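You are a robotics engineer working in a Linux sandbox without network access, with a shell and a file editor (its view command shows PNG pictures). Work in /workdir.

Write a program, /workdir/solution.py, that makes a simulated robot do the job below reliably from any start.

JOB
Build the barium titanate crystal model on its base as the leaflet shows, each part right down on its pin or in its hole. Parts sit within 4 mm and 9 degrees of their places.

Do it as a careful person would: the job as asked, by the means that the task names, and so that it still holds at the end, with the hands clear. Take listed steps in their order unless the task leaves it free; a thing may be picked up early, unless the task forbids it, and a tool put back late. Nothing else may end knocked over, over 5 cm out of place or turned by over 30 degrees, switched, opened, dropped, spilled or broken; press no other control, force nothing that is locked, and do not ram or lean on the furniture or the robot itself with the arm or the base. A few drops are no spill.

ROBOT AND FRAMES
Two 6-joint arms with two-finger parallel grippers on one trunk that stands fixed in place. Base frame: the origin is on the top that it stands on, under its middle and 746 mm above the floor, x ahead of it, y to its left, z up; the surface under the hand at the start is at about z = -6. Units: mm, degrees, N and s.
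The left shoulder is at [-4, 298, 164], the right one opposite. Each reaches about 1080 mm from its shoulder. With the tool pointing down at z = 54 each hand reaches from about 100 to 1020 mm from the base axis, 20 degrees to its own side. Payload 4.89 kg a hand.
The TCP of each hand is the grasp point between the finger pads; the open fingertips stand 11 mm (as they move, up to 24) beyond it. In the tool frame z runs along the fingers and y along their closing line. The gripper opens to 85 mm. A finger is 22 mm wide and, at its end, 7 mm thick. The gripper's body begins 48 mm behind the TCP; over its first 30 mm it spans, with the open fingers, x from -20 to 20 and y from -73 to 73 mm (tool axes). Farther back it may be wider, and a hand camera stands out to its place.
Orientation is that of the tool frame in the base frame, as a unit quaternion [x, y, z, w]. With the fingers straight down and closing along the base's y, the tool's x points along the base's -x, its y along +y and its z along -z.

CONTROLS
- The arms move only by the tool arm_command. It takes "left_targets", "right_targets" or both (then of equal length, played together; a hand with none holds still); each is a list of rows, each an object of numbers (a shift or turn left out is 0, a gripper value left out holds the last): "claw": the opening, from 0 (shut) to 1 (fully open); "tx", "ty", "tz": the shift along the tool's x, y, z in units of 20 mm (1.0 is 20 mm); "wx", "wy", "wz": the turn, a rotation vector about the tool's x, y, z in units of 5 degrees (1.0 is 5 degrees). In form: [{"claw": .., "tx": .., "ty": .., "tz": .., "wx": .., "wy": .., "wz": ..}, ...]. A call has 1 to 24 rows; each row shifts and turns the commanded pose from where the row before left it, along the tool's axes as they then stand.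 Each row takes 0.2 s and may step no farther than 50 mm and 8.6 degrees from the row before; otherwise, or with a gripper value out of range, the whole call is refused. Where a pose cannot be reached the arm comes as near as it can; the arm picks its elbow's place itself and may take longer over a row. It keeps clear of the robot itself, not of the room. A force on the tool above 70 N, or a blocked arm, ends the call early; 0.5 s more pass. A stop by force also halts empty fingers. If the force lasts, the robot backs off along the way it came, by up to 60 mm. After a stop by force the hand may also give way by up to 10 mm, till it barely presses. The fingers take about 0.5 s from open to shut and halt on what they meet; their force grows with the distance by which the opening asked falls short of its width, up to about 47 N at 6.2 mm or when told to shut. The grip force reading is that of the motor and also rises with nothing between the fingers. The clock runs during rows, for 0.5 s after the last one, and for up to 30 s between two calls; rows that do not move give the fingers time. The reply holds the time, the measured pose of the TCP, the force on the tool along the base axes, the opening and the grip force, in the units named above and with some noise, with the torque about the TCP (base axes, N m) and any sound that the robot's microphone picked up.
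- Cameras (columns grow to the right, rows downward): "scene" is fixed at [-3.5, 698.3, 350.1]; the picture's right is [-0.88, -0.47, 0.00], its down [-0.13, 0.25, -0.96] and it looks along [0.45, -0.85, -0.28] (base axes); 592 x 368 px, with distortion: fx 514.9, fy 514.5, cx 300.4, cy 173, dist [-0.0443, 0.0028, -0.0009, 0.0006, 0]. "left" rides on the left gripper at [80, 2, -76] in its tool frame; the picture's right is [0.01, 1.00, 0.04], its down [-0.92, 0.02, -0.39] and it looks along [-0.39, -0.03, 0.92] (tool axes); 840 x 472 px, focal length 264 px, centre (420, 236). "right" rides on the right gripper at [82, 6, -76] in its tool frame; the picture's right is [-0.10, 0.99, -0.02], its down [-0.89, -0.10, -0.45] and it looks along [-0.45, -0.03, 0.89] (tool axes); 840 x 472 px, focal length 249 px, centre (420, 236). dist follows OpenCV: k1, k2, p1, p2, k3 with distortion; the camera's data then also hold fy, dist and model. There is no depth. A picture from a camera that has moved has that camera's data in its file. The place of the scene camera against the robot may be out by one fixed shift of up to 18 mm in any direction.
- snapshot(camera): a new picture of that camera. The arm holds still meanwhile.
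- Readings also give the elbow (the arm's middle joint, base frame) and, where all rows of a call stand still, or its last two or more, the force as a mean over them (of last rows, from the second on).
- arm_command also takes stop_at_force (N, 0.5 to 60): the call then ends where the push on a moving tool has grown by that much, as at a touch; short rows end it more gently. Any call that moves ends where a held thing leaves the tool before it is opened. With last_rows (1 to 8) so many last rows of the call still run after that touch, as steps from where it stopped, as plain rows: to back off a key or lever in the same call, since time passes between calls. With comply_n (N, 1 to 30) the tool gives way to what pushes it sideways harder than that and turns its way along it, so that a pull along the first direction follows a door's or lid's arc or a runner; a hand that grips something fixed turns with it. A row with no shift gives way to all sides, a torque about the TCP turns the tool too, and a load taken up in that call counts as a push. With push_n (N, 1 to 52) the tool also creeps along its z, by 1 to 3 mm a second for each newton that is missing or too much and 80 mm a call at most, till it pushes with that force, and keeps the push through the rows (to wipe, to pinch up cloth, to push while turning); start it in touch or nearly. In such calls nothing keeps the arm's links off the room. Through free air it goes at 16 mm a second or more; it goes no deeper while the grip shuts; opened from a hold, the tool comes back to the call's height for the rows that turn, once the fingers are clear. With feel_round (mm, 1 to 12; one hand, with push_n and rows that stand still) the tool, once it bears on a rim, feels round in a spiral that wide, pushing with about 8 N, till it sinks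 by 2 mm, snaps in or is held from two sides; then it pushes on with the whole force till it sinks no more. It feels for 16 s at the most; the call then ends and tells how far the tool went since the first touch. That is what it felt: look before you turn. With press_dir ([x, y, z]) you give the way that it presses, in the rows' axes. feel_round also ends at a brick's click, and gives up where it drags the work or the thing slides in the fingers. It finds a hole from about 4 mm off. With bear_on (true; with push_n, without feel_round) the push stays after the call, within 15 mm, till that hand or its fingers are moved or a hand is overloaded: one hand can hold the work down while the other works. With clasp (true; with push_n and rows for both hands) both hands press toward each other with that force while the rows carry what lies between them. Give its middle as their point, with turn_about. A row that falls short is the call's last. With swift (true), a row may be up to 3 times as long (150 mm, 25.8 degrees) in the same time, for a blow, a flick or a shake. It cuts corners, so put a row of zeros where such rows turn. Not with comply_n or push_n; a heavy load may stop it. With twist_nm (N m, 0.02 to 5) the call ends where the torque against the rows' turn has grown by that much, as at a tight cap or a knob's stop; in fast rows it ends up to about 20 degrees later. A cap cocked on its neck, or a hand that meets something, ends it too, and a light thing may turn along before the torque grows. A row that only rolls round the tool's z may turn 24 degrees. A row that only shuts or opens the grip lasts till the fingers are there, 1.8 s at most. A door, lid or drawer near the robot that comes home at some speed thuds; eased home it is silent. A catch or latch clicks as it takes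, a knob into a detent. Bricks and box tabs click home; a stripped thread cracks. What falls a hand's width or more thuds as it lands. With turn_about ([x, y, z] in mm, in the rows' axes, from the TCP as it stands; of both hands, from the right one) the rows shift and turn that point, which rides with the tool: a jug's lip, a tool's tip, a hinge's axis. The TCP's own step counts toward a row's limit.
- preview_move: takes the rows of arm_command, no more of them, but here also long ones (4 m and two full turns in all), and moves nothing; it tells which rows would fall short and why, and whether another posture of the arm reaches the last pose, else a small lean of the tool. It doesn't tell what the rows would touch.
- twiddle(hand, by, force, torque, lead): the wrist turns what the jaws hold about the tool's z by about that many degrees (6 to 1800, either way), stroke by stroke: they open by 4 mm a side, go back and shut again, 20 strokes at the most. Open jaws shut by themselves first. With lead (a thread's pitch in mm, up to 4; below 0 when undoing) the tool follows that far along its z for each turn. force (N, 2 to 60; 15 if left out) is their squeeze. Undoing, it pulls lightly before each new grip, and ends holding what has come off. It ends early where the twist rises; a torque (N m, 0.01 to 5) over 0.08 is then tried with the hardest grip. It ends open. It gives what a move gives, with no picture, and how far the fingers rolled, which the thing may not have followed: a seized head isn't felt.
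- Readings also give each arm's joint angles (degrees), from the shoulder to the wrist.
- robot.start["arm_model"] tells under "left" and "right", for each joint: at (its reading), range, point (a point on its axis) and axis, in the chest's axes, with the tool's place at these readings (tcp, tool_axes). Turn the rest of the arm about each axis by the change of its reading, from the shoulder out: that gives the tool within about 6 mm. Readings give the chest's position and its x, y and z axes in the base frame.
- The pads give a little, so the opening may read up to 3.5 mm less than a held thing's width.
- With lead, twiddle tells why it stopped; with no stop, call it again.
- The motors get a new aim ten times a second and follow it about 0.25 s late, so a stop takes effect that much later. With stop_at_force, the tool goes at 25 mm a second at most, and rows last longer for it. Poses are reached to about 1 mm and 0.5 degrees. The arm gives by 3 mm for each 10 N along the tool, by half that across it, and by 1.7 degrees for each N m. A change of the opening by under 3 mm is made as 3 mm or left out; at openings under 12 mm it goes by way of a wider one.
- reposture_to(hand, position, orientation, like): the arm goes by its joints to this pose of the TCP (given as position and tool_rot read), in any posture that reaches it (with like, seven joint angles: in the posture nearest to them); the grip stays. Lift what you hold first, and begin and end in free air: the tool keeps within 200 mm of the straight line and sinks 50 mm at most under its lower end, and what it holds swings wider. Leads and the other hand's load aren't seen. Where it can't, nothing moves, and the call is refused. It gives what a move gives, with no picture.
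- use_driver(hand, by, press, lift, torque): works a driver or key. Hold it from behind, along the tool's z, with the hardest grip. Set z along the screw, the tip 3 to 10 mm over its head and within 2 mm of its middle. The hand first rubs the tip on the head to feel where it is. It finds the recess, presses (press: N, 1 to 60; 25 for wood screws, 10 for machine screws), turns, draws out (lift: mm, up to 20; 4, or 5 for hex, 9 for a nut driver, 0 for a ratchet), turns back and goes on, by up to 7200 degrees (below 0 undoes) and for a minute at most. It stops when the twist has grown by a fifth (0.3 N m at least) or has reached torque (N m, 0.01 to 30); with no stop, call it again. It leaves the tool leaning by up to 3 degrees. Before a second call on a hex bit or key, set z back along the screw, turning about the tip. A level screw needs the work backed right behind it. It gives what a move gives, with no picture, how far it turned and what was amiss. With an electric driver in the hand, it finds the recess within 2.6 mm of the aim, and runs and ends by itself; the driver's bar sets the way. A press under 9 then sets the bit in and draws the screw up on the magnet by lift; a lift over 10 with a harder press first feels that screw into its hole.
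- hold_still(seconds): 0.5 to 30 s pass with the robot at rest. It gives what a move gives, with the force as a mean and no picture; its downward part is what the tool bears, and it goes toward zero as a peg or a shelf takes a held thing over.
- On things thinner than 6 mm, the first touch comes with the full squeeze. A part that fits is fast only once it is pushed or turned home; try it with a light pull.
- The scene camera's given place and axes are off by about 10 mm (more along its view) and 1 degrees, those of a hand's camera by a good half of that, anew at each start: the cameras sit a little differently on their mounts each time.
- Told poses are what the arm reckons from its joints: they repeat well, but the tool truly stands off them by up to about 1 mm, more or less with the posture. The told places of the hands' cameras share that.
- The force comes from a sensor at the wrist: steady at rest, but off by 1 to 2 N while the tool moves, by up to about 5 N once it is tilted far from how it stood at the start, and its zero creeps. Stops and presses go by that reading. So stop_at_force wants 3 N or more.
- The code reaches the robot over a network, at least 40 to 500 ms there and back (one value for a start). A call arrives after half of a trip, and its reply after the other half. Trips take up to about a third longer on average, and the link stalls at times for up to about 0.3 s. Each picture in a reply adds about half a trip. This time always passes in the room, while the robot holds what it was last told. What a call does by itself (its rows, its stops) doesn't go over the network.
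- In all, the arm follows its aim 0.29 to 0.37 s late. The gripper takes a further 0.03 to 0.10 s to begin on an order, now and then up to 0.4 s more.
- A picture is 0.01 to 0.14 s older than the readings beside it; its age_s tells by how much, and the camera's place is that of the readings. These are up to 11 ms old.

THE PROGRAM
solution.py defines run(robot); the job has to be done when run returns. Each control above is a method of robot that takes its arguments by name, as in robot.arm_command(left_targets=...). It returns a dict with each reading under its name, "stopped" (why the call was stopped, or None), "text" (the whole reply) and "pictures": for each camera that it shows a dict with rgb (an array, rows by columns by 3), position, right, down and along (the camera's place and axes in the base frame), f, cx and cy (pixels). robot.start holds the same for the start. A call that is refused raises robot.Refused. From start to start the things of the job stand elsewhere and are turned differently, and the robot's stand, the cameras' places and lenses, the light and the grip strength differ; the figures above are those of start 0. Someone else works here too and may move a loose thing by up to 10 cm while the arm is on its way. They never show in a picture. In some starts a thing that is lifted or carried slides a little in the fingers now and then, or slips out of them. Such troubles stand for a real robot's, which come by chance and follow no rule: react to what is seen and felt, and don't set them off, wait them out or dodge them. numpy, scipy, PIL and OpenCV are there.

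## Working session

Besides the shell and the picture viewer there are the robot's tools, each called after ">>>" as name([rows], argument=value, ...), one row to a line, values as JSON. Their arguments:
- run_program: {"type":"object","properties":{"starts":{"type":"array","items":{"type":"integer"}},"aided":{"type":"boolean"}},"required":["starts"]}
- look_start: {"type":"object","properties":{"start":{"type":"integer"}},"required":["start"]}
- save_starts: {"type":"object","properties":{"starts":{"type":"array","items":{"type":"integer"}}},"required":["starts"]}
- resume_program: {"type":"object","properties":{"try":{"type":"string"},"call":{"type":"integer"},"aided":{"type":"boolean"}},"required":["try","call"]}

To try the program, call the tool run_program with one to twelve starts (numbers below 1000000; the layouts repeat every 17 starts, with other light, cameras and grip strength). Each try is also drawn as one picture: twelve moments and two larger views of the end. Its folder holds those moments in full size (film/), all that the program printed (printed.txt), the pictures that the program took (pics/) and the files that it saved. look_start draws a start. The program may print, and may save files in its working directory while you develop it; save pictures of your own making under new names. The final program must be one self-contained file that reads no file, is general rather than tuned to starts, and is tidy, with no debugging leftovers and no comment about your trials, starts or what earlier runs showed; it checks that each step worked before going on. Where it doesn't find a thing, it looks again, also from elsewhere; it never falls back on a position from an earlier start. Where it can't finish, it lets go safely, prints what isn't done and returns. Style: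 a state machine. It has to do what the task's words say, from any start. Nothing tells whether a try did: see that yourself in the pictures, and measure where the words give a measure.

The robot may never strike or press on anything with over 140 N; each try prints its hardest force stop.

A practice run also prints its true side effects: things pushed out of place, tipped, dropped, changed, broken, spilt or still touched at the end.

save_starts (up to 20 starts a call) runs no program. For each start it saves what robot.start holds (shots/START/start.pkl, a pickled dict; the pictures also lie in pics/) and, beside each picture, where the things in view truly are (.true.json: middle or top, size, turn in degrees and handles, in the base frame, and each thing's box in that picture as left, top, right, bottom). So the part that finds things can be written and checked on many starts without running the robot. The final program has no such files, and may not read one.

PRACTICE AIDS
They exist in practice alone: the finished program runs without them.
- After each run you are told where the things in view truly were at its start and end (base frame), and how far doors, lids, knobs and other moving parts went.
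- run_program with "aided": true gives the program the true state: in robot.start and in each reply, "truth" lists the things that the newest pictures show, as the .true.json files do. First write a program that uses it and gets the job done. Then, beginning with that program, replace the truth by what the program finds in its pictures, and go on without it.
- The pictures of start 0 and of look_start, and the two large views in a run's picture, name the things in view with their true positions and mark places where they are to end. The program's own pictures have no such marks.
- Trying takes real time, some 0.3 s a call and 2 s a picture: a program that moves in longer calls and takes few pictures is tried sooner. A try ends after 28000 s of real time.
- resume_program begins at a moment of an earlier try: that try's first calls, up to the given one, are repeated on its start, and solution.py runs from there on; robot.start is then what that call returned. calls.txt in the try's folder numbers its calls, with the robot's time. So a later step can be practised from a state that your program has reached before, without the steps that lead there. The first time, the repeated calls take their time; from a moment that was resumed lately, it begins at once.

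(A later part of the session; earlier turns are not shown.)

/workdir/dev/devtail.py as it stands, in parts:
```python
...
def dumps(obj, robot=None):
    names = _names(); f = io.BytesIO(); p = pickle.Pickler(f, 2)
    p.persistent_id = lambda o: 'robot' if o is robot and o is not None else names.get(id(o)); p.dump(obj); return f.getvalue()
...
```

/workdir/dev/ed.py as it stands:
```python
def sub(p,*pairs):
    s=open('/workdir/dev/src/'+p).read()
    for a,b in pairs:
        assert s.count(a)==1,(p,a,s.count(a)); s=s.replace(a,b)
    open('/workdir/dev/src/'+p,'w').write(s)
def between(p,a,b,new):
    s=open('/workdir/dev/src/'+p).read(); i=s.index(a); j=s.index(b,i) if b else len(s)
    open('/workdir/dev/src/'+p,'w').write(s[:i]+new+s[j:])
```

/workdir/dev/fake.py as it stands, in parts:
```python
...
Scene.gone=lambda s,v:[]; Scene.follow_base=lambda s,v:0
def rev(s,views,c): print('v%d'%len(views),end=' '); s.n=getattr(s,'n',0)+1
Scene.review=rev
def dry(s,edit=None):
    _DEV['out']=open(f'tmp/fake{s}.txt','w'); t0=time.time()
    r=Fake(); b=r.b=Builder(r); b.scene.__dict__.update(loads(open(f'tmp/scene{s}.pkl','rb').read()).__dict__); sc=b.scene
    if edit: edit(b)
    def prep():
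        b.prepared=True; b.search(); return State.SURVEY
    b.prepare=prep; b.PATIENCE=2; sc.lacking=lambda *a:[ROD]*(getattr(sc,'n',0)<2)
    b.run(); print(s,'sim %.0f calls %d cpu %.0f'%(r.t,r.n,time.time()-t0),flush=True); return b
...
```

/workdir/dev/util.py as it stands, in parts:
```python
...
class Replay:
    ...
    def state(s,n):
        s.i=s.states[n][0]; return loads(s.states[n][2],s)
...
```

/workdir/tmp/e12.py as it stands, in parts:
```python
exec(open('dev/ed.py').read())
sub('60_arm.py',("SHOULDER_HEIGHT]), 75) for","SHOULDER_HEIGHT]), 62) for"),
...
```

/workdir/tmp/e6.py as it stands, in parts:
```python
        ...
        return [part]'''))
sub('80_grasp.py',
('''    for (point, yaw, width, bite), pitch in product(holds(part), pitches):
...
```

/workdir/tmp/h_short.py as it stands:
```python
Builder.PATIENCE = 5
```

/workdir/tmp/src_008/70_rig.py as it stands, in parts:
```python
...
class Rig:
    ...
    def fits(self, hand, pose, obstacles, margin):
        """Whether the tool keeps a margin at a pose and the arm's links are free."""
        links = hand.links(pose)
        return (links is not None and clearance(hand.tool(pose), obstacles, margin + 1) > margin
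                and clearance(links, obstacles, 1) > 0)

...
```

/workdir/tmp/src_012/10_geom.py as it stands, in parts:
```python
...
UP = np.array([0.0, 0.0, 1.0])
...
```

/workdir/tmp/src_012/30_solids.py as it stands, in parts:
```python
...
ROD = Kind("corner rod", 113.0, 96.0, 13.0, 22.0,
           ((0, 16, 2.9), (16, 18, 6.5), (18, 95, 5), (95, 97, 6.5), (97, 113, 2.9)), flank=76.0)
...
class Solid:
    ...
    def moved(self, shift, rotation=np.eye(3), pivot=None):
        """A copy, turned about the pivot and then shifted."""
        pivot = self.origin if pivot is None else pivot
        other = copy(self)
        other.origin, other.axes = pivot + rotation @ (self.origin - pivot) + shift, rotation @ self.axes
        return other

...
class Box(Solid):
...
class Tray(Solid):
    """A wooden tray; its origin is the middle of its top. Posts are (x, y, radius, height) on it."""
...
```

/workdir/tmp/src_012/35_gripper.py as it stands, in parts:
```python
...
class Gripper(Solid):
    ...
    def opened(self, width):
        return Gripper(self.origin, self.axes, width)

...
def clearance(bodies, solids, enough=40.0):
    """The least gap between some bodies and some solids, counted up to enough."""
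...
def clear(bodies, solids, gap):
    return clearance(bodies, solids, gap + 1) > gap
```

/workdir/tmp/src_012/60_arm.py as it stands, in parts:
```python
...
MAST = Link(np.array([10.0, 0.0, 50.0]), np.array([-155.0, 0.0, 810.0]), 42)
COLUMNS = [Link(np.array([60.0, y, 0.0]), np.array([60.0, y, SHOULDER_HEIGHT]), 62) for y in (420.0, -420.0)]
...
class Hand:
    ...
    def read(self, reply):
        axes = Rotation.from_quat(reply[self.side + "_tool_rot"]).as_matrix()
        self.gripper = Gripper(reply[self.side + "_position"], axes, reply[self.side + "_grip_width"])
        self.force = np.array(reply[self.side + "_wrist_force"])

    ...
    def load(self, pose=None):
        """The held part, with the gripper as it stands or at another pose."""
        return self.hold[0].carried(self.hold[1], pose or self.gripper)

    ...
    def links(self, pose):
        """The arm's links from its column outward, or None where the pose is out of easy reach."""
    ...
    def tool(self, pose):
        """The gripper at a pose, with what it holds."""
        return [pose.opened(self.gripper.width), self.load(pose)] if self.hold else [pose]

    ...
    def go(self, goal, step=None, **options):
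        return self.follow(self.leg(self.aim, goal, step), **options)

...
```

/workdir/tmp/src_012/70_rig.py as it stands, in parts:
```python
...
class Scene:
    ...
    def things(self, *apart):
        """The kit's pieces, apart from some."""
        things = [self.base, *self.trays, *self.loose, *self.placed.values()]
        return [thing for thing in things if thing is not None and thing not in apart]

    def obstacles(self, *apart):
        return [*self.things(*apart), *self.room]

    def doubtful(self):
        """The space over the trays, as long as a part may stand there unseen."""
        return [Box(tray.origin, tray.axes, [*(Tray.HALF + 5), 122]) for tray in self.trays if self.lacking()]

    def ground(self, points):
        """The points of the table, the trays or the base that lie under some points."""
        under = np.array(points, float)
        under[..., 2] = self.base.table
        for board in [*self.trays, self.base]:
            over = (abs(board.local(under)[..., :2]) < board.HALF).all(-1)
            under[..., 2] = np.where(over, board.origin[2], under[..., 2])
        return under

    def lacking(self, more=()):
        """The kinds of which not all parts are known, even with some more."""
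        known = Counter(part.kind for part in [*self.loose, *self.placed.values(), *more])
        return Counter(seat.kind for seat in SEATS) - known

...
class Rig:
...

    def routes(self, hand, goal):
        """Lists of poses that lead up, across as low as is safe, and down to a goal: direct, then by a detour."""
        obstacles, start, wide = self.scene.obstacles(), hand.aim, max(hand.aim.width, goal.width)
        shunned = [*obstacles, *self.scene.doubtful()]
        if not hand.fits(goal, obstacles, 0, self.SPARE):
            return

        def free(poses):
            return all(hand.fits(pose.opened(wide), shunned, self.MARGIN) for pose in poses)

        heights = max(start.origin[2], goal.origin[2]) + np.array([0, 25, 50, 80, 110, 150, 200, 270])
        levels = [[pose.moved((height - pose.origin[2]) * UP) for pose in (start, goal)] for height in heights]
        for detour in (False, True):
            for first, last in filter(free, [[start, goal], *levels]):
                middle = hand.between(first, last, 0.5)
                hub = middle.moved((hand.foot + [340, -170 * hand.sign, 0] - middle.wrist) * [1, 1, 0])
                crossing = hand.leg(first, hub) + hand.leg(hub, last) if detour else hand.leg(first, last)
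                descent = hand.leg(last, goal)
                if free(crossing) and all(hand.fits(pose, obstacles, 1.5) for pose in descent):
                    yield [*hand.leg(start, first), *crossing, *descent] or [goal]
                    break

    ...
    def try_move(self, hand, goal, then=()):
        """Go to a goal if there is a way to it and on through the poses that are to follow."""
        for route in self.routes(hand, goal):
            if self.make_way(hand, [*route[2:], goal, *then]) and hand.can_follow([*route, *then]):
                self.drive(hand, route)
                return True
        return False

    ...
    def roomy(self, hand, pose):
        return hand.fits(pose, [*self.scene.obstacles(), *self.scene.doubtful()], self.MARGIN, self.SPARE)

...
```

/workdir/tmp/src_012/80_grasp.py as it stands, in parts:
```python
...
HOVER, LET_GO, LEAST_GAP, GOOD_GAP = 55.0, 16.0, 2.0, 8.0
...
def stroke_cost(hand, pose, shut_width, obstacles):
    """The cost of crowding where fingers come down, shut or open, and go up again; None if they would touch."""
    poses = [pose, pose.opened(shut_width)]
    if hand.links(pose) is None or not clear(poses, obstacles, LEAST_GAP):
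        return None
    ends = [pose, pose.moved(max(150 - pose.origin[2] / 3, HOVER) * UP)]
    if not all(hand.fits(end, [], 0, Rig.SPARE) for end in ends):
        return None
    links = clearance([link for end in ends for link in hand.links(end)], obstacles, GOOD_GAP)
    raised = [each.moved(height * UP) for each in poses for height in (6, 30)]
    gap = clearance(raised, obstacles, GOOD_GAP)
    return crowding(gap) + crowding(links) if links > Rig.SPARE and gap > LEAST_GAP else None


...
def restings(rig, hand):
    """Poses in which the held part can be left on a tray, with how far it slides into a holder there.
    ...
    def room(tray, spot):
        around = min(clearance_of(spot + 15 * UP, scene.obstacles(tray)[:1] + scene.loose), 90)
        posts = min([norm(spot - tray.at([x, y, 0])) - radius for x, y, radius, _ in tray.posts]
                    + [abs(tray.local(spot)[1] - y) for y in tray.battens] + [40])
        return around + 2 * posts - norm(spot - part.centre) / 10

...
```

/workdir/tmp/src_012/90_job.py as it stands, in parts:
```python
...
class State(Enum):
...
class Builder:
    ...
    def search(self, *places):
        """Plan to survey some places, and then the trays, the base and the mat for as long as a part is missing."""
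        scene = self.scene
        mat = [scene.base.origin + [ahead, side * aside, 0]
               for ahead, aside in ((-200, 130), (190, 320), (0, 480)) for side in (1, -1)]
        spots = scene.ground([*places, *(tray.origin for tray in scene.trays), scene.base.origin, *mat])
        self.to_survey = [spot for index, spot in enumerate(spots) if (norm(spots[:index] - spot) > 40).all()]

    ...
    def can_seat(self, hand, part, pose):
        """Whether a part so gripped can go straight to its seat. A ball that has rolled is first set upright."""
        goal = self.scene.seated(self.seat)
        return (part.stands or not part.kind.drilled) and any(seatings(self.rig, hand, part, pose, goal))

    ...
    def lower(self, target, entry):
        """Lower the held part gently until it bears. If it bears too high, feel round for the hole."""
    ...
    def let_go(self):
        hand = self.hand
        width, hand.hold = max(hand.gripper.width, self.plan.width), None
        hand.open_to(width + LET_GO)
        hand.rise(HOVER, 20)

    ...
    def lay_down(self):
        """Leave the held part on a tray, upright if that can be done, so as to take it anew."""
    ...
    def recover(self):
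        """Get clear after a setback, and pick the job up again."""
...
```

>>> run_program(starts=[100,101,102,103,106,110])

```text
start 100: the program ran to its end; ended at 264 s after 163 calls; force stops 0; side effects: cell low is still touched; picture: runs/012_start100/film.png
truly, at the start (base frame, mm): crystal model base middle [295.0, -84.0, 8.0], turned -95.0 degrees; green ball middle [333.0, -436.0, 16.0], turned 83.0 degrees; green ball middle [245.0, -434.0, 16.0], turned 166.0 degrees; corner rod middle [411.0, 233.0, 55.0], turned 149.0 degrees; green ball middle [314.0, -387.0, 16.0], turned 137.0 degrees; green ball middle [269.0, -377.0, 16.0], turned 80.0 degrees; corner rod middle [356.0, 232.0, 55.0], turned -64.0 degrees; green ball middle [342.0, -337.0, 16.0], turned -112.0 degrees; green ball middle [263.0, -294.0, 16.0], turned -147.0 degrees; corner rod middle [319.0, 235.0, 57.0], turned 88.0 degrees; green ball middle [357.0, -251.0, 16.0], turned -149.0 degrees; green ball middle [287.0, -241.0, 16.0], turned -98.0 degrees; corner rod middle [241.0, 221.0, 55.0], turned 1.0 degrees; stalked red ball middle [451.0, 281.0, 44.0], turned 8.0 degrees; stalked red ball middle [385.0, 283.0, 44.0], turned 73.0 degrees; stalked red ball middle [322.0, 299.0, 46.0], turned 88.0 degrees
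truly, at the end (base frame, mm): crystal model base middle [295.0, -84.0, 8.0], turned -95.0 degrees; green ball middle [333.0, -436.0, 169.0], turned 82.0 degrees; green ball middle [245.0, -434.0, 16.0], turned 166.0 degrees; corner rod middle [411.0, 233.0, 55.0], turned 149.0 degrees; green ball middle [314.0, -387.0, 16.0], turned 137.0 degrees; green ball middle [269.0, -377.0, 16.0], turned 80.0 degrees; corner rod middle [356.0, 232.0, 55.0], turned -64.0 degrees; green ball middle [241.0, -20.0, 27.0], turned -156.0 degrees; green ball middle [263.0, -294.0, 16.0], turned -147.0 degrees; corner rod middle [319.0, 235.0, 57.0], turned 88.0 degrees; green ball middle [358.0, -30.0, 27.0], turned -148.0 degrees; green ball middle [349.0, -147.0, 27.0], turned -111.0 degrees; stalked red ball middle [451.0, 281.0, 44.0], turned 8.0 degrees; stalked red ball middle [385.0, 283.0, 44.0], turned 73.0 degrees; drilled red ball middle [171.0, -427.0, 13.0], turned -167.0 degrees; drilled red ball middle [295.0, -84.0, 27.0], turned -174.0 degrees
lay_down: there is no place to lay the green ball down
lay_down: there is no place to lay the green ball down
lay_down: there is no place to lay the green ball down
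lay_down: there is no place to lay the green ball down
lay_down: there is no place to lay the green ball down
lay_down: there is no place to lay the green ball down
Not fitted: green ball, stalked red ball, stalked red ball, stalked red ball, stalked red ball, blue centre ball, drilled red ball, corner rod, corner rod, corner rod, corner rod, square frame, green ball, green ball, green ball, green ball
finish: there is no place to lay the green ball down

start 101: the program ran to its end; ended at 325 s after 204 calls; force stops 0; side effects: cell side is still touched; picture: runs/012_start101/film.png
truly, at the start (base frame, mm): crystal model base middle [323.0, -129.0, 13.0], turned -96.0 degrees; green ball middle [282.0, 254.0, 22.0], turned -89.0 degrees; green ball middle [355.0, 257.0, 22.0], turned -71.0 degrees; green ball middle [282.0, 193.0, 22.0], turned 48.0 degrees; green ball middle [338.0, 187.0, 22.0], turned -72.0 degrees; corner rod middle [263.0, -447.0, 64.0], turned -94.0 degrees; green ball middle [250.0, 135.0, 22.0], turned -10.0 degrees; green ball middle [322.0, 118.0, 22.0], turned -61.0 degrees; corner rod middle [308.0, -457.0, 62.0], turned 27.0 degrees; green ball middle [229.0, 41.0, 22.0], turned 61.0 degrees; green ball middle [305.0, 48.0, 22.0], turned 161.0 degrees; corner rod middle [387.0, -434.0, 62.0], turned 90.0 degrees; stalked red ball middle [258.0, -513.0, 52.0], turned -94.0 degrees; stalked red ball middle [304.0, -492.0, 50.0], turned 168.0 degrees; stalked red ball middle [380.0, -522.0, 52.0], turned -94.0 degrees; drilled red ball middle [413.0, 243.0, 18.0], turned 131.0 degrees
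truly, at the end (base frame, mm): crystal model base middle [323.0, -129.0, 13.0], turned -96.0 degrees; green ball middle [282.0, 254.0, 22.0], turned -89.0 degrees; green ball middle [269.0, -62.0, 33.0], turned -71.0 degrees; corner rod middle [196.0, -461.0, 62.0], turned 48.0 degrees; green ball middle [282.0, 193.0, 22.0], turned 48.0 degrees; green ball middle [338.0, 187.0, 22.0], turned -72.0 degrees; corner rod middle [263.0, -447.0, 64.0], turned -94.0 degrees; green ball middle [390.0, -75.0, 33.0], turned -10.0 degrees; green ball middle [378.0, -197.0, 33.0], turned -61.0 degrees; corner rod middle [308.0, -457.0, 62.0], turned 27.0 degrees; green ball middle [229.0, 41.0, 22.0], turned 61.0 degrees; green ball middle [256.0, -184.0, 33.0], turned 161.0 degrees; corner rod middle [387.0, -434.0, 62.0], turned 90.0 degrees; stalked red ball middle [197.0, -509.0, 52.0], turned -94.0 degrees; stalked red ball middle [258.0, -513.0, 52.0], turned -94.0 degrees; stalked red ball middle [304.0, -492.0, 50.0], turned 168.0 degrees
approach: a drilled red ball is no longer where it was
lay_down: there is no place to lay the stalked red ball down
lay_down: there is no place to lay the stalked red ball down
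lay_down: there is no place to lay the stalked red ball down
lay_down: there is no place to lay the stalked red ball down
lay_down: there is no place to lay the stalked red ball down
lay_down: there is no place to lay the stalked red ball down
Not fitted: stalked red ball, stalked red ball, stalked red ball, stalked red ball, blue centre ball, drilled red ball, corner rod, corner rod, corner rod, corner rod, square frame, green ball, green ball, green ball, green ball
finish: there is no place to lay the stalked red ball down

start 102: the program ran to its end; ended at 826 s after 510 calls; force stops 0; side effects: none; picture: runs/012_start102/film.png
truly, at the start (base frame, mm): crystal model base middle [344.0, -85.0, 12.0], turned -90.0 degrees; green ball middle [235.0, 273.0, 20.0], turned -36.0 degrees; green ball middle [289.0, 253.0, 20.0], turned -168.0 degrees; corner rod middle [245.0, -411.0, 59.0], turned -99.0 degrees; green ball middle [217.0, 212.0, 20.0], turned 51.0 degrees; green ball middle [318.0, 184.0, 20.0], turned 60.0 degrees; corner rod middle [299.0, -413.0, 59.0], turned -134.0 degrees; green ball middle [236.0, 137.0, 20.0], turned -59.0 degrees; green ball middle [306.0, 138.0, 20.0], turned -27.0 degrees; corner rod middle [350.0, -392.0, 59.0], turned 59.0 degrees; green ball middle [237.0, 69.0, 20.0], turned 38.0 degrees; green ball middle [307.0, 69.0, 20.0], turned -97.0 degrees; corner rod middle [426.0, -401.0, 60.0], turned -94.0 degrees; stalked red ball middle [242.0, -466.0, 47.0], turned 173.0 degrees; stalked red ball middle [291.0, -452.0, 47.0], turned -66.0 degrees; stalked red ball middle [337.0, -452.0, 47.0], turned -102.0 degrees
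truly, at the end (base frame, mm): crystal model base middle [344.0, -85.0, 12.0], turned -90.0 degrees; green ball middle [286.0, -142.0, 148.0], turned -36.0 degrees; green ball middle [285.0, -143.0, 31.0], turned 177.0 degrees; corner rod middle [285.0, -143.0, 87.0], turned -113.0 degrees; green ball middle [404.0, -28.0, 148.0], turned 67.0 degrees; green ball middle [287.0, -26.0, 148.0], turned 90.0 degrees; corner rod middle [404.0, -27.0, 87.0], turned -134.0 degrees; green ball middle [404.0, -27.0, 31.0], turned -58.0 degrees; green ball middle [403.0, -144.0, 148.0], turned -72.0 degrees; corner rod middle [403.0, -144.0, 87.0], turned 59.0 degrees; green ball middle [286.0, -26.0, 31.0], turned 36.0 degrees; green ball middle [403.0, -144.0, 31.0], turned -100.0 degrees; corner rod middle [286.0, -26.0, 87.0], turned -94.0 degrees; stalked red ball middle [286.0, -84.0, 60.0], turned 128.0 degrees; stalked red ball middle [344.0, -143.0, 60.0], turned -141.0 degrees; stalked red ball middle [345.0, -26.0, 60.0], turned -116.0 degrees
The model is built.

start 103: the program ran to its end; ended at 313 s after 185 calls; force stops 0; side effects: cell high is still touched; picture: runs/012_start103/film.png
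truly, at the start (base frame, mm): crystal model base middle [331.0, -85.0, 15.0], turned -91.0 degrees; green ball middle [237.0, -239.0, 23.0], turned 60.0 degrees; green ball middle [309.0, -267.0, 23.0], turned -46.0 degrees; corner rod middle [270.0, 163.0, 62.0], turned -85.0 degrees; green ball middle [226.0, -304.0, 23.0], turned 47.0 degrees; green ball middle [279.0, -334.0, 23.0], turned 112.0 degrees; corner rod middle [326.0, 167.0, 62.0], turned -85.0 degrees; green ball middle [211.0, -386.0, 23.0], turned -53.0 degrees; green ball middle [260.0, -396.0, 23.0], turned -42.0 degrees; corner rod middle [357.0, 165.0, 60.0], turned -152.0 degrees; green ball middle [201.0, -450.0, 23.0], turned -128.0 degrees; green ball middle [263.0, -462.0, 23.0], turned 133.0 degrees; corner rod middle [424.0, 161.0, 60.0], turned -122.0 degrees; stalked red ball middle [279.0, 123.0, 49.0], turned -122.0 degrees; stalked red ball middle [331.0, 107.0, 51.0], turned -85.0 degrees; stalked red ball middle [370.0, 114.0, 49.0], turned -54.0 degrees
truly, at the end (base frame, mm): crystal model base middle [330.0, -84.0, 15.0], turned -91.0 degrees; green ball middle [388.0, -29.0, 33.0], turned 61.0 degrees; green ball middle [385.0, -142.0, 33.0], turned 0.0 degrees; green ball middle [275.0, -27.0, 33.0], turned 47.0 degrees; green ball middle [279.0, -334.0, 23.0], turned 112.0 degrees; green ball middle [211.0, -386.0, 23.0], turned -53.0 degrees; green ball middle [260.0, -396.0, 23.0], turned -42.0 degrees; corner rod middle [357.0, 165.0, 60.0], turned -152.0 degrees; green ball middle [201.0, -450.0, 23.0], turned -128.0 degrees; green ball middle [263.0, -462.0, 175.0], turned 134.0 degrees; corner rod middle [424.0, 161.0, 60.0], turned -122.0 degrees; stalked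 red ball middle [279.0, 123.0, 49.0], turned -122.0 degrees; stalked red ball middle [331.0, 107.0, 51.0], turned -85.0 degrees; stalked red ball middle [370.0, 114.0, 49.0], turned -54.0 degrees; stalked red ball middle [443.0, 116.0, 51.0], turned -85.0 degrees; drilled red ball middle [330.0, -84.0, 33.0], turned 128.0 degrees
lay_down: there is no place to lay the green ball down
lay_down: there is no place to lay the green ball down
lay_down: there is no place to lay the green ball down
lay_down: there is no place to lay the green ball down
lay_down: there is no place to lay the green ball down
lay_down: there is no place to lay the green ball down
Not fitted: green ball, stalked red ball, stalked red ball, stalked red ball, stalked red ball, blue centre ball, drilled red ball, corner rod, corner rod, corner rod, corner rod, square frame, green ball, green ball, green ball, green ball
finish: there is no place to lay the green ball down

start 106: the program ran to its end; ended at 365 s after 183 calls; force stops 0; side effects: cell side is still touched; picture: runs/012_start106/film.png
truly, at the start (base frame, mm): crystal model base middle [367.0, -128.0, 17.0], turned -97.0 degrees; green ball middle [272.0, 249.0, 25.0], turned 47.0 degrees; green ball middle [337.0, 245.0, 25.0], turned 45.0 degrees; corner rod middle [195.0, -450.0, 65.0], turned -95.0 degrees; green ball middle [277.0, 203.0, 25.0], turned 55.0 degrees; green ball middle [347.0, 198.0, 25.0], turned 86.0 degrees; corner rod middle [225.0, -452.0, 63.0], turned -100.0 degrees; green ball middle [273.0, 135.0, 25.0], turned 54.0 degrees; green ball middle [342.0, 130.0, 25.0], turned -84.0 degrees; corner rod middle [299.0, -474.0, 63.0], turned 99.0 degrees; green ball middle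 [268.0, 67.0, 25.0], turned -90.0 degrees; green ball middle [338.0, 63.0, 25.0], turned -86.0 degrees; corner rod middle [368.0, -465.0, 65.0], turned -95.0 degrees; stalked red ball middle [170.0, -513.0, 52.0], turned -173.0 degrees; stalked red ball middle [247.0, -518.0, 54.0], turned -95.0 degrees; stalked red ball middle [305.0, -523.0, 54.0], turned -95.0 degrees
truly, at the end (base frame, mm): crystal model base middle [367.0, -128.0, 17.0], turned -97.0 degrees; green ball middle [272.0, 249.0, 25.0], turned 47.0 degrees; green ball middle [337.0, 245.0, 25.0], turned 45.0 degrees; corner rod middle [195.0, -450.0, 65.0], turned -95.0 degrees; green ball middle [277.0, 203.0, 25.0], turned 55.0 degrees; green ball middle [347.0, 198.0, 25.0], turned 86.0 degrees; corner rod middle [225.0, -452.0, 63.0], turned -100.0 degrees; green ball middle [418.0, -193.0, 36.0], turned 54.0 degrees; green ball middle [316.0, -64.0, 36.0], turned -84.0 degrees; corner rod middle [299.0, -474.0, 63.0], turned 99.0 degrees; green ball middle [302.0, -179.0, 36.0], turned -90.0 degrees; green ball middle [431.0, -77.0, 36.0], turned -86.0 degrees; corner rod middle [368.0, -465.0, 65.0], turned -95.0 degrees; stalked red ball middle [170.0, -513.0, 52.0], turned -173.0 degrees; stalked red ball middle [248.0, -516.0, 206.0], turned -95.0 degrees; stalked red ball middle [305.0, -523.0, 54.0], turned -95.0 degrees
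lay_down: there is no place to lay the stalked red ball down
lay_down: there is no place to lay the stalked red ball down
lay_down: there is no place to lay the stalked red ball down
lay_down: there is no place to lay the stalked red ball down
lay_down: there is no place to lay the stalked red ball down
lay_down: there is no place to lay the stalked red ball down
Not fitted: stalked red ball, stalked red ball, stalked red ball, stalked red ball, blue centre ball, drilled red ball, corner rod, corner rod, corner rod, corner rod, square frame, green ball, green ball, green ball, green ball
finish: there is no place to lay the stalked red ball down

start 110: the program ran to its end; ended at 322 s after 205 calls; force stops 0; side effects: cell side is still touched; picture: runs/012_start110/film.png
truly, at the start (base frame, mm): crystal model base middle [340.0, -148.0, 12.0], turned -94.0 degrees; green ball middle [231.0, 215.0, 20.0], turned -110.0 degrees; green ball middle [304.0, 207.0, 20.0], turned 133.0 degrees; corner rod middle [197.0, -430.0, 60.0], turned -99.0 degrees; green ball middle [250.0, 174.0, 20.0], turned -68.0 degrees; green ball middle [322.0, 159.0, 20.0], turned 77.0 degrees; corner rod middle [254.0, -439.0, 60.0], turned -99.0 degrees; green ball middle [257.0, 88.0, 20.0], turned 60.0 degrees; green ball middle [315.0, 112.0, 20.0], turned 107.0 degrees; corner rod middle [333.0, -442.0, 58.0], turned -166.0 degrees; green ball middle [262.0, 21.0, 20.0], turned 176.0 degrees; green ball middle [337.0, 44.0, 20.0], turned 115.0 degrees; corner rod middle [367.0, -457.0, 60.0], turned -99.0 degrees; stalked red ball middle [187.0, -492.0, 49.0], turned -99.0 degrees; stalked red ball middle [244.0, -500.0, 49.0], turned -99.0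 degrees; stalked red ball middle [284.0, -511.0, 47.0], turned -69.0 degrees
truly, at the end (base frame, mm): crystal model base middle [341.0, -149.0, 12.0], turned -94.0 degrees; green ball middle [230.0, 215.0, 20.0], turned -110.0 degrees; green ball middle [304.0, 207.0, 20.0], turned 133.0 degrees; corner rod middle [197.0, -430.0, 60.0], turned -99.0 degrees; green ball middle [250.0, 174.0, 20.0], turned -68.0 degrees; green ball middle [279.0, -202.0, 31.0], turned 137.0 degrees; corner rod middle [254.0, -439.0, 60.0], turned -99.0 degrees; green ball middle [394.0, -210.0, 31.0], turned 61.0 degrees; green ball middle [315.0, 112.0, 20.0], turned 107.0 degrees; corner rod middle [333.0, -442.0, 58.0], turned -166.0 degrees; green ball middle [403.0, -95.0, 31.0], turned 177.0 degrees; green ball middle [288.0, -87.0, 31.0], turned 70.0 degrees; corner rod middle [367.0, -457.0, 60.0], turned -99.0 degrees; stalked red ball middle [187.0, -492.0, 49.0], turned -99.0 degrees; stalked red ball middle [244.0, -500.0, 49.0], turned -99.0 degrees; stalked red ball middle [283.0, -510.0, 199.0], turned -69.0 degrees
approach: a green ball is no longer where it was
lay_down: there is no place to lay the stalked red ball down
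lay_down: there is no place to lay the stalked red ball down
lay_down: there is no place to lay the stalked red ball down
lay_down: there is no place to lay the stalked red ball down
lay_down: there is no place to lay the stalked red ball down
lay_down: there is no place to lay the stalked red ball down
Not fitted: stalked red ball, stalked red ball, stalked red ball, stalked red ball, blue centre ball, drilled red ball, corner rod, corner rod, corner rod, corner rod, square frame, green ball, green ball, green ball, green ball
finish: there is no place to lay the stalked red ball down
```

```bash
cd /workdir; for s in 100 101 103 106 110; do f=runs/012_start$s/out.txt; n=$(grep -n "== LAY_DOWN" $f | head -1 | cut -d: -f1); echo "--- $s"; sed -n "$((n-7)),$((n+2))p" $f | cut -c1-230; grep -c preview $f; done
```

```text
--- 100
[150] sighted green ball [-0.07  0.15  0.03] 0.81 64 75.00 [ 0. -0. -1.] 51.22
[150] neighbours gr0.94 gr0.98 gr0.90 gr0.78 dr0.83 bl0.79
[150] == GRASP 4 #28 cpu 41
[151] right 11 t 227.00 [ 333.94 -435.84   29.47] err [ 0.26 -0.96 -0.57] [0.01 0.13 0.07] F [ 0.6 -0.5 -0.2] w 51.60 None 
[152] right 2 t 228.40 [ 334.02 -436.13   29.3 ] err [ 0.08 -0.57 -0.2 ] [0.01 0.09 0.05] F [ 1.1 -0.4 -0.3] w 34.00 None 
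[153] right 5 t 230.20 [ 334.04 -436.3    57.24] err [-0.54  0.   -0.44] [0.   0.06 0.03] F [ 0.4 -0.7 -0.7] w 34.00 None 
[153] == CARRY 4 #29 cpu 41
[153] == LAY_DOWN 4 #30 cpu 42
[153] !! there is no place to lay the green ball down 
[153] == RECOVER 4 #31 cpu 44
0
--- 101
[191] sighted stalked red ball [-1.42 -0.61 -0.11] 0.81 85 0.00 [ 0.  0. -1.] 46.56
[191] neighbours st0.69 st0.92 sq0.80 co0.74 co0.78 co0.74
[191] == GRASP 5 #37 cpu 50
[192] right 13 t 294.90 [ 380.17 -521.27   92.72] err [-0.97 -0.03  0.08] [-0.07  0.05 -0.23] F [-0.3  0.1  0.4] w 47.20 None 
[193] right 2 t 296.30 [ 379.88 -521.28   92.75] err [-0.68 -0.12  0.55] [-0.05 -0.08 -0.16] F [-0.1 -0.2  1.7] w 30.40 None 
[194] right 5 t 298.10 [ 380.82 -520.93  120.89] err [-0.82  0.43  0.11] [-0.03  0.06  0.  ] F [ 0.3  0.  -0.6] w 30.40 None 
[194] == CARRY 5 #38 cpu 50
[194] == LAY_DOWN 5 #39 cpu 51
[194] !! there is no place to lay the stalked red ball down 
[194] == RECOVER 5 #40 cpu 52
0
--- 103
[125] right 4 t 185.40 [ 230.04 -302.65   89.62] err [-0.04 -0.15 -0.62] [-0.25 -0.08 -0.19] F [-0.3  0.  -0.5] w 50.00 None 
[126] sighted green ball [-0.22 -0.35  0.  ] 0.81 64 -0.01 [-0.26 -0.   -0.97] 49.73
[126] neighbours gr0.56 gr0.84 gr0.54 gr0.83 gr0.80 gr0.89
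[126] == GRASP 3 #22 cpu 30
[127] right 11 t 189.70 [ 229.83 -303.01   34.62] err [ 0.67  0.31 -0.52] [ 0.1   0.1  -0.11] F [ 0.   0.2 -0.8] w 50.00 None 
[128] right 2 t 191.30 [ 230.03 -302.91   34.46] err [ 0.47  0.21 -0.26] [ 0.07 -0.04 -0.08] F [-0.6  0.3 -0.4] w 32.60 None 
[129] right 5 t 193.20 [ 230.17 -302.85   62.38] err [ 0.03 -0.05  0.02] [ 0.05 -0.03 -0.05] F [-0.7  0.  -1.7] w 32.60 None 
[129] == LAY_DOWN 3 #23 cpu 30
[131] right 22 t 201.10 [ 351.87 -255.94   56.95] err [-0.17 -0.16 -0.65] [ 0.03  0.09 -0.04] F [-0.3 -0.4 -0.4] w 32.60 None 
[132] right 9 t 203.90 [ 351.87 -255.94   33.95] err [ 0.23 -0.16  0.55] [ 0.03  0.09 -0.04] F [-0.6 -0.2  2.5] w 32.60 None 
0
--- 106
[170] sighted stalked red ball [-0.35 -0.6  -0.06] 0.67 81 0.00 [ 0.  0. -1.] 45.03
[170] neighbours st0.81 st0.71 st0.91 st0.65 co0.62 co0.83 co0.73 co0.71
[170] == GRASP 5 #34 cpu 48
[171] right 13 t 329.50 [ 247.68 -517.7    92.2 ] err [-0.48  0.3   0.5 ] [-0.12 -0.22  0.  ] F [-0.5 -0.3 -0.3] w 45.10 None 
[172] right 2 t 331.40 [ 247.53 -517.61   92.35] err [-0.33  0.21  0.85] [-0.08 -0.16  0.  ] F [-0.7 -0.4  0.5] w 28.80 None 
[173] right 5 t 333.50 [ 248.42 -517.02  120.58] err [ 0.18  0.42 -0.08] [-0.06 -0.11  0.  ] F [ 0.  -0.5  0.1] w 28.80 None 
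[173] == CARRY 5 #35 cpu 48
[173] == LAY_DOWN 5 #36 cpu 49
[173] !! there is no place to lay the stalked red ball down 
[173] == RECOVER 5 #37 cpu 50
0
--- 110
[192] sighted stalked red ball [-0.16  0.04 -0.1 ] 0.61 82 0.00 [ 0.  0. -1.] 44.77
[192] neighbours st0.83 st0.78 st0.77 st0.83 sq0.66 co0.85 co0.75 co0.67
[192] == GRASP 5 #37 cpu 55
[193] right 13 t 292.10 [ 282.91 -509.77   86.45] err [-0.21  0.07  0.95] [ 0.05  0.21 -0.  ] F [-0.1  0.1  0.6] w 44.80 None 
[194] right 2 t 293.40 [ 282.85 -509.75   86.74] err [-0.15  0.05  1.06] [ 0.03  0.15 -0.  ] F [0.3 0.3 2. ] w 28.40 None 
[195] right 5 t 295.20 [ 282.58 -509.68  115.05] err [0.02 0.18 0.35] [ 0.02  0.1  -0.  ] F [ 0.5  0.5 -0.8] w 28.40 None 
[195] == CARRY 5 #38 cpu 55
[195] == LAY_DOWN 5 #39 cpu 55
[195] !! there is no place to lay the stalked red ball down 
[195] == RECOVER 5 #40 cpu 56
0
```

```bash
cd /workdir && cat > tmp/t.py <<'EOF'
exec(open('dev/util.py').read())
for s,n in ((100,29),(101,38),(106,35),(110,38)):
    R=Replay(f'runs/012_start{s}'); b=R.state(n); sc=b.scene; h=b.hand
    print(s,[k.name for k in sc.lacking()],[(x.origin,x.half[2]) for x in sc.room[3:]])
    for up in (0,50,100,150,200):
        p=h.aim.moved(up*UP); L=h.links(p); T=h.tool(p)
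        print('  ',up,'tool-room',[round(clearance(T,[x])) for x in sc.room],'things',round(clearance(T,sc.things())),'links',round(clearance(L,[MAST,*sc.obstacles()])),'trunk',round(clearance(T,[*COLUMNS,*L[:4]])))
EOF
python tmp/t.py; diff tmp/src_009/70_rig.py dev/src/70_rig.py | grep -A22 "def free\|shunned" | head -70
```

```text
100 ['green ball'] [(array([369.32, 763.9 ,  -9.48]), np.float64(350.0)), (array([ 230.91, -818.06,   -9.48]), np.float64(1500.0))]
   0 tool-room [37, 40, 40, 40, 40] things 18 links 31 trunk 40
   50 tool-room [40, 40, 40, 40, 40] things 40 links 31 trunk 40
   100 tool-room [40, 40, 40, 40, 40] things 40 links 31 trunk 40
   150 tool-room [40, 40, 40, 40, 40] things 40 links 31 trunk 40
   200 tool-room [40, 40, 40, 40, 40] things 40 links 31 trunk 40
101 ['stalked red ball'] [(array([396.33, 710.13,  -5.6 ]), np.float64(350.0)), (array([ 244.77, -872.57,   -5.6 ]), np.float64(1500.0))]
   0 tool-room [38, 40, 40, 40, 40] things 14 links 40 trunk 40
   50 tool-room [40, 40, 40, 40, 40] things 40 links 40 trunk 40
   100 tool-room [40, 40, 40, 40, 40] things 40 links 40 trunk 40
   150 tool-room [40, 40, 40, 40, 40] things 40 links 40 trunk 40
   200 tool-room [40, 40, 40, 40, 40] things 40 links 40 trunk 40
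106 ['stalked red ball'] [(array([483.25, 702.34,  -1.45]), np.float64(350.0)), (array([ 287.98, -875.38,   -1.45]), np.float64(1500.0))]
   0 tool-room [37, 40, 40, 40, 40] things 14 links 20 trunk 33
   50 tool-room [40, 40, 40, 40, 40] things 40 links 9 trunk 40
   100 tool-room [40, 40, 40, 40, 40] things 40 links 8 trunk 40
   150 tool-room [40, 40, 40, 40, 40] things 40 links 14 trunk 40
   200 tool-room [40, 40, 40, 40, 40] things 40 links 23 trunk 40
110 ['stalked red ball'] [(array([413.77, 703.24,  -5.26]), np.float64(350.0)), (array([ 300.78, -882.5 ,   -5.26]), np.float64(1500.0))]
   0 tool-room [35, 40, 40, 40, 40] things 14 links 29 trunk 40
   50 tool-room [40, 40, 40, 40, 40] things 24 links 29 trunk 40
   100 tool-room [40, 40, 40, 40, 40] things 40 links 27 trunk 40
   150 tool-room [40, 40, 40, 40, 40] things 40 links 29 trunk 40
   200 tool-room [40, 40, 40, 40, 40] things 40 links 29 trunk 40
>         shunned = [*obstacles, *self.scene.doubtful()]
151c161
<             return None
---
>             return
154c164
<             return all(hand.fits(pose.opened(wide), obstacles, self.MARGIN) for pose in poses)
---
>             return all(hand.fits(pose.opened(wide), shunned, self.MARGIN) for pose in poses)
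158,160c168,169
<         for detour, (first, last) in product((False, True), filter(free, [[start, goal], *levels])):
<             stops = [first, last]
<             if detour:
---
>         for detour in (False, True):
>             for first, last in filter(free, [[start, goal], *levels]):
162,164c171,172
<                 stops.insert(1, middle.moved((hand.foot + [340, -170 * hand.sign, 0] - middle.wrist) * [1, 1, 0]))
<             crossing = [pose for a, b in zip(stops, stops[1:]) for pose in hand.leg(a, b)]
<             if free(crossing):
---
>                 hub = middle.moved((hand.foot + [340, -170 * hand.sign, 0] - middle.wrist) * [1, 1, 0])
>                 crossing = hand.leg(first, hub) + hand.leg(hub, last) if detour else hand.leg(first, last)
166,169c174,176
<                 route = [*hand.leg(start, first), *crossing, *descent] or [goal]
<                 if all(hand.fits(pose, obstacles, 1.5) for pose in descent) and hand.can_follow([*route, *then]):
<                     return route
<         return None
---
>                 if free(crossing) and all(hand.fits(pose, obstacles, 1.5) for pose in descent):
>                     yield [*hand.leg(start, first), *crossing, *descent] or [goal]
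```

```bash
cd /workdir && cat > tmp/e13.py <<'EOF'
exec(open('dev/ed.py').read())
between('70_rig.py','    def doubtful(self):','    def ground(','')
sub('70_rig.py',('''    def routes(self, hand, goal):''','''    def doubtful(self):
        """The space over the trays, as long as a part may stand there unseen."""
        unseen = self.scene.lacking(hand.load() for hand in self.hands if hand.hold)
        return [Box(tray.origin, tray.axes, [*(Tray.HALF + 5), 122]) for tray in self.scene.trays if unseen]

    def routes(self, hand, goal):'''),
('''        shunned = [*obstacles, *self.scene.doubtful()]
''','''        doubtful = self.doubtful()
'''),
('''            return all(hand.fits(pose.opened(wide), shunned, self.MARGIN) for pose in poses)
''','''            return all(clear(hand.tool(pose), doubtful, self.MARGIN)
                       and hand.fits(pose.opened(wide), obstacles, self.MARGIN) for pose in poses)
'''),
("*self.scene.doubtful()], self.MARGIN, self.SPARE)","*self.doubtful()], self.MARGIN, self.SPARE)"))
s=open('dev/fake.py').read()
s=s.replace("s.n=getattr(s,'n',0)+1","new=[p for p in s.hidden if abs(p.centre-c)[:2].max()<190]; s.loose+=new; s.hidden=[p for p in s.hidden if p not in new]")
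s=s.replace("; sc.lacking=lambda *a:[ROD]*(getattr(sc,'n',0)<2)","; sc.hidden,sc.loose=sc.loose,[]")
open('dev/fake.py','w').write(s)
EOF
python tmp/e13.py; cat > tmp/t.py <<'EOF'
exec(open('dev/util.py').read())
R=Replay(f'runs/012_start103'); b=R.state(22); print(b.plan.part.tilt); b=R.state(23); h=b.hand; print(h.load().tilt, b.seat.place)
for p in b.scene.loose: print(p.kind.name,p.centre,round(p.tilt,1))
print(b.can_seat(h,h.load(),h.gripper), b.can_seat(h,b.plan.part,b.plan.pose.opened(b.plan.width)))
for s in (100,101,102,103,106,110):
    R=Replay(f'runs/012_start{s}'); n=[i for i,x in enumerate(R.states) if x[1]=='APPROACH'][0]; sc=R.state(n).scene
    print(s,n,len(sc.loose)); open(f'tmp/scene{s%17}.pkl','wb').write(dumps(sc))
for s in (2,7,12,14):
    try:
        R=Replay(f'runs/010_start{s}'); n=[i for i,x in enumerate(R.states) if x[1]=='APPROACH'][0]; sc=R.state(n).scene
        print(s,n,len(sc.loose)); open(f'tmp/scene{s%17}.pkl','wb').write(dumps(sc))
    except Exception as e: print(s,e)
EOF
python tmp/t.py; grep -h lacking runs/012_start*/out.txt | cut -c1-250
```

```text
1.6880878381409419
1.6880878381409423 (-60.0, 60.0, 0.0)
stalked red ball [370.   113.66  49.38] 0.2
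stalked red ball [443.11 116.39  50.83] 1.5
stalked red ball [331.14 106.96  51.79] 0.5
stalked red ball [278.69 122.73  49.12] 0.3
square frame [346.28 269.84  21.72] 0.4
corner rod [326.44 167.72  63.02] 0.4
corner rod [424.82 160.95  60.88] 0.4
corner rod [356.59 165.46  60.87] 0.0
corner rod [270.17 163.28  62.41] 0.2
green ball [ 262.86 -461.9    22.61] 2.3
green ball [ 201.31 -449.77   22.84] 1.6
green ball [ 260.14 -395.72   22.08] 1.1
green ball [ 279.01 -333.83   22.2 ] 2.0
green ball [ 210.78 -385.1    22.01] 2.5
drilled red ball [ 336.48 -418.98   18.54] 0.7
blue centre ball [ 339.64 -374.18   61.69] 0.2
False True
100 3 20
101 3 20
102 3 20
103 3 20
106 3 20
110 3 20
2 3 20
7 10 19
12 3 20
14 3 20
[48] [346.92 190.37   0.3 ] 4 [('RodTray', -2), ('Tray', -7)] lacking ['drilled red ball', 'green ball', 'blue centre ball'] tilted
[60] [ 267.93 -342.26    0.3 ] 4 [('RodTray', -2), ('BallTray', 172)] lacking [] tilted
[46] [335.45 151.13   4.59] 4 [('BallTray', -13), ('Tray', -4)] lacking ['stalked red ball', 'corner rod', 'square frame'] tilted
[58] [ 296.22 -402.74    4.59] 4 [('BallTray', -13), ('RodTray', 176)] lacking [] tilted
[76] [413.99 243.21   4.59] 4 [('BallTray', -13), ('RodTray', 176)] lacking [] tilted
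[50] [311.85 172.5    3.54] 4 [('BallTray', 0), ('Tray', -4)] lacking ['stalked red ball', 'corner rod', 'square frame'] tilted
[62] [ 340.07 -350.01    3.54] 4 [('BallTray', 0), ('RodTray', 176)] lacking [] tilted
[46] [350.08 212.75   6.99] 4 [('RodTray', -175), ('Tray', -9)] lacking ['drilled red ball', 'green ball', 'blue centre ball'] tilted
[58] [ 292.84 -346.43    6.99] 4 [('RodTray', -175), ('BallTray', -9)] lacking [] tilted
[146] [ 348.05 -256.41    6.99] 4 [('RodTray', -175), ('BallTray', -9)] lacking [] tilted
[46] [350.24 163.78   8.22] 4 [('BallTray', -4), ('Tray', -5)] lacking ['stalked red ball', 'corner rod', 'square frame'] tilted
[58] [ 284.41 -414.23    8.22] 4 [('BallTray', -4), ('RodTray', 175)] lacking [] tilted
[46] [328.94 126.61   4.33] 4 [('BallTray', 4), ('Tray', -9)] lacking ['stalked red ball', 'corner rod', 'square frame'] tilted
[58] [ 287.81 -400.14    4.33] 4 [('BallTray', 4), ('RodTray', 171)] lacking [] tilted
[142] [337.11  44.42   4.33] 4 [('BallTray', 4), ('RodTray', 171)] lacking [] tilted
```

```bash
cd /workdir && cat > tmp/e14.py <<'EOF'
exec(open('dev/ed.py').read())
sub('80_grasp.py',('''    poses = [pose, pose.opened(shut_width)]
    if hand.links(pose) is None or not clear(poses, obstacles, LEAST_GAP):
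''','''    poses = [pose, pose.opened(shut_width)]
    least = LEAST_GAP / 3 if hand.hold else LEAST_GAP  # a grasp never comes out quite as planned
    if hand.links(pose) is None or not clear(poses, obstacles, least):
'''),("and gap > LEAST_GAP else None","and gap > least else None"))
EOF
python tmp/e14.py; (timeout 570 python dev/fake.py 15 16 0 1 2 > tmp/o1.txt 2>&1 & timeout 570 python dev/fake.py 4 8 12 14 3 > tmp/o2.txt 2>&1; wait); cat tmp/o1.txt tmp/o2.txt | cut -c1-200 | tail -40; grep -c LAY_DOWN tmp/fake*.txt | tr '\n' ' '
```

```text
v4 v4 The model is built.
15 sim 546 calls 221 cpu 69
v4 v4 The model is built.
16 sim 556 calls 219 cpu 71
v4 v4 The model is built.
0 sim 544 calls 221 cpu 69
v4 v4 The model is built.
1 sim 509 calls 211 cpu 66
v4 v4 The model is built.
2 sim 538 calls 219 cpu 69
v4 v4 The model is built.
4 sim 545 calls 218 cpu 67
v4 v4 The model is built.
8 sim 542 calls 218 cpu 71
v4 v4 The model is built.
12 sim 551 calls 220 cpu 69
v4 v4 The model is built.
14 sim 524 calls 209 cpu 76
v4 v4 The model is built.
3 sim 545 calls 218 cpu 73
tmp/fake0.txt:0 tmp/fake1.txt:0 tmp/fake10.txt:0 tmp/fake11.txt:0 tmp/fake12.txt:0 tmp/fake13.txt:0 tmp/fake14.txt:0 tmp/fake15.txt:0 tmp/fake16.txt:0 tmp/fake2.txt:0 tmp/fake3.txt:0 tmp/fake4.txt:0 tmp/fake5.txt:0 tmp/fake6.txt:0 tmp/fake8.txt:0 tmp/fake9.txt:0 
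```

View /workdir/runs/012_start102/film.png

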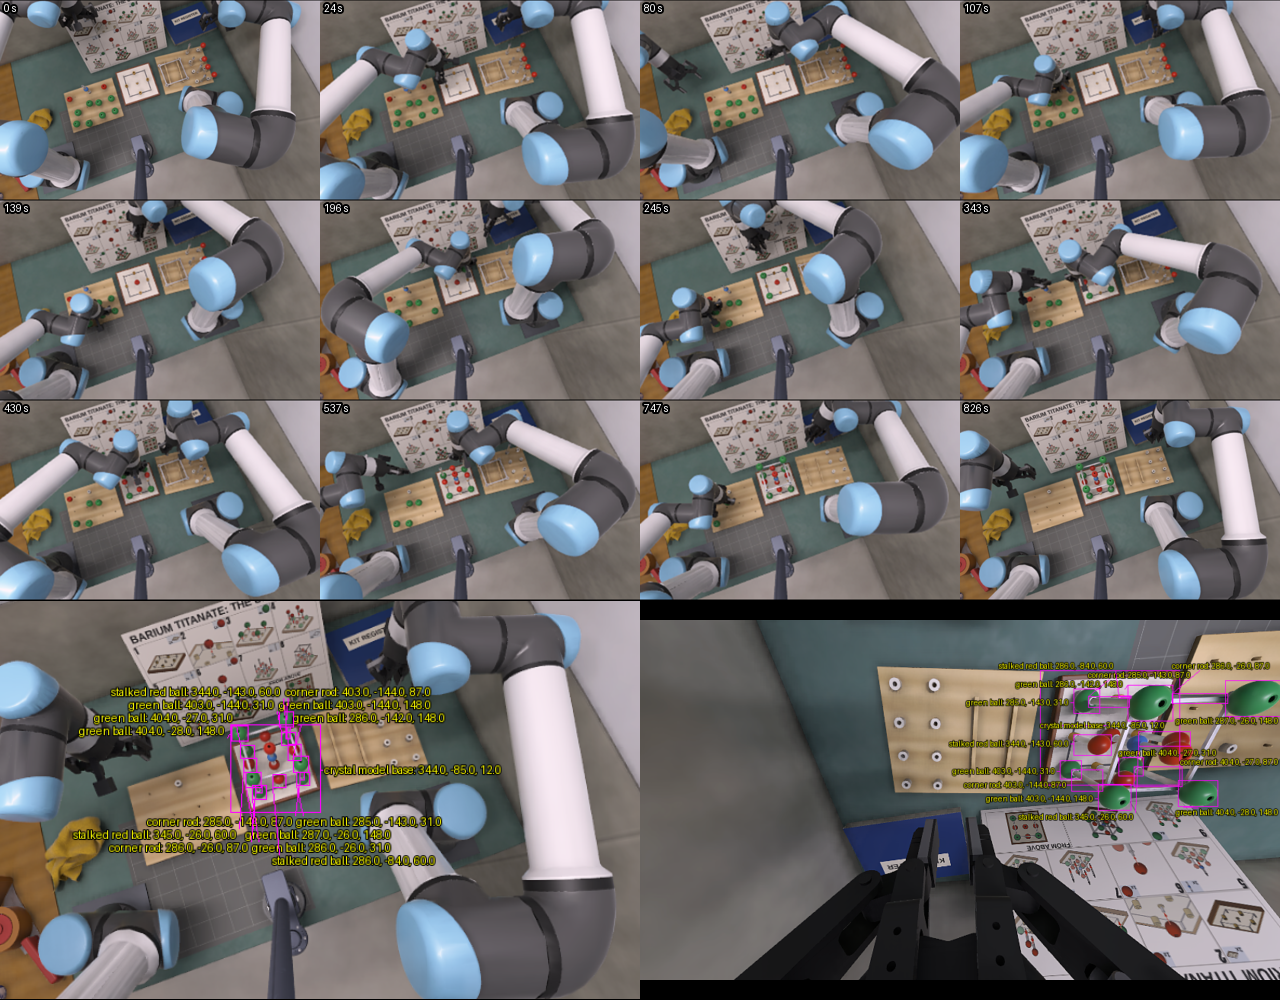

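```bash
cd /workdir && cat > tmp/e15.py <<'EOF'
exec(open('dev/ed.py').read())
between('90_job.py','    def lay_down(self):','    def recover(self):','''    def lay_down(self):
        """Leave the held part on a tray, upright if that can be done, or else on whatever is under it."""
        hand = self.hand
        for pose, entry in restings(self.rig, hand):
            if self.rig.try_move(hand, pose.moved((entry + self.STANDOFF) * UP), then=[pose]):
                self.lower(pose, entry)
                break
        else:
            hand.go(hand.aim.moved((self.scene.base.table - hand.aim.origin[2]) * UP), 3, stop_at_force=self.TOUCH)
        self.scene.loose.append(hand.load())
        self.search(hand.load().centre)
        self.let_go()
        self.setbacks += 1
        return State.SURVEY

''')
EOF
python tmp/e15.py; python dev/build.py tmp/h_short.py && rm -rf tmp/src_013 && cp -r dev/src tmp/src_013; python -c "print([s%17 for s in (117,118,120,123,127,126)])"
```

```text
2041 lines
[15, 16, 1, 4, 8, 7]
```

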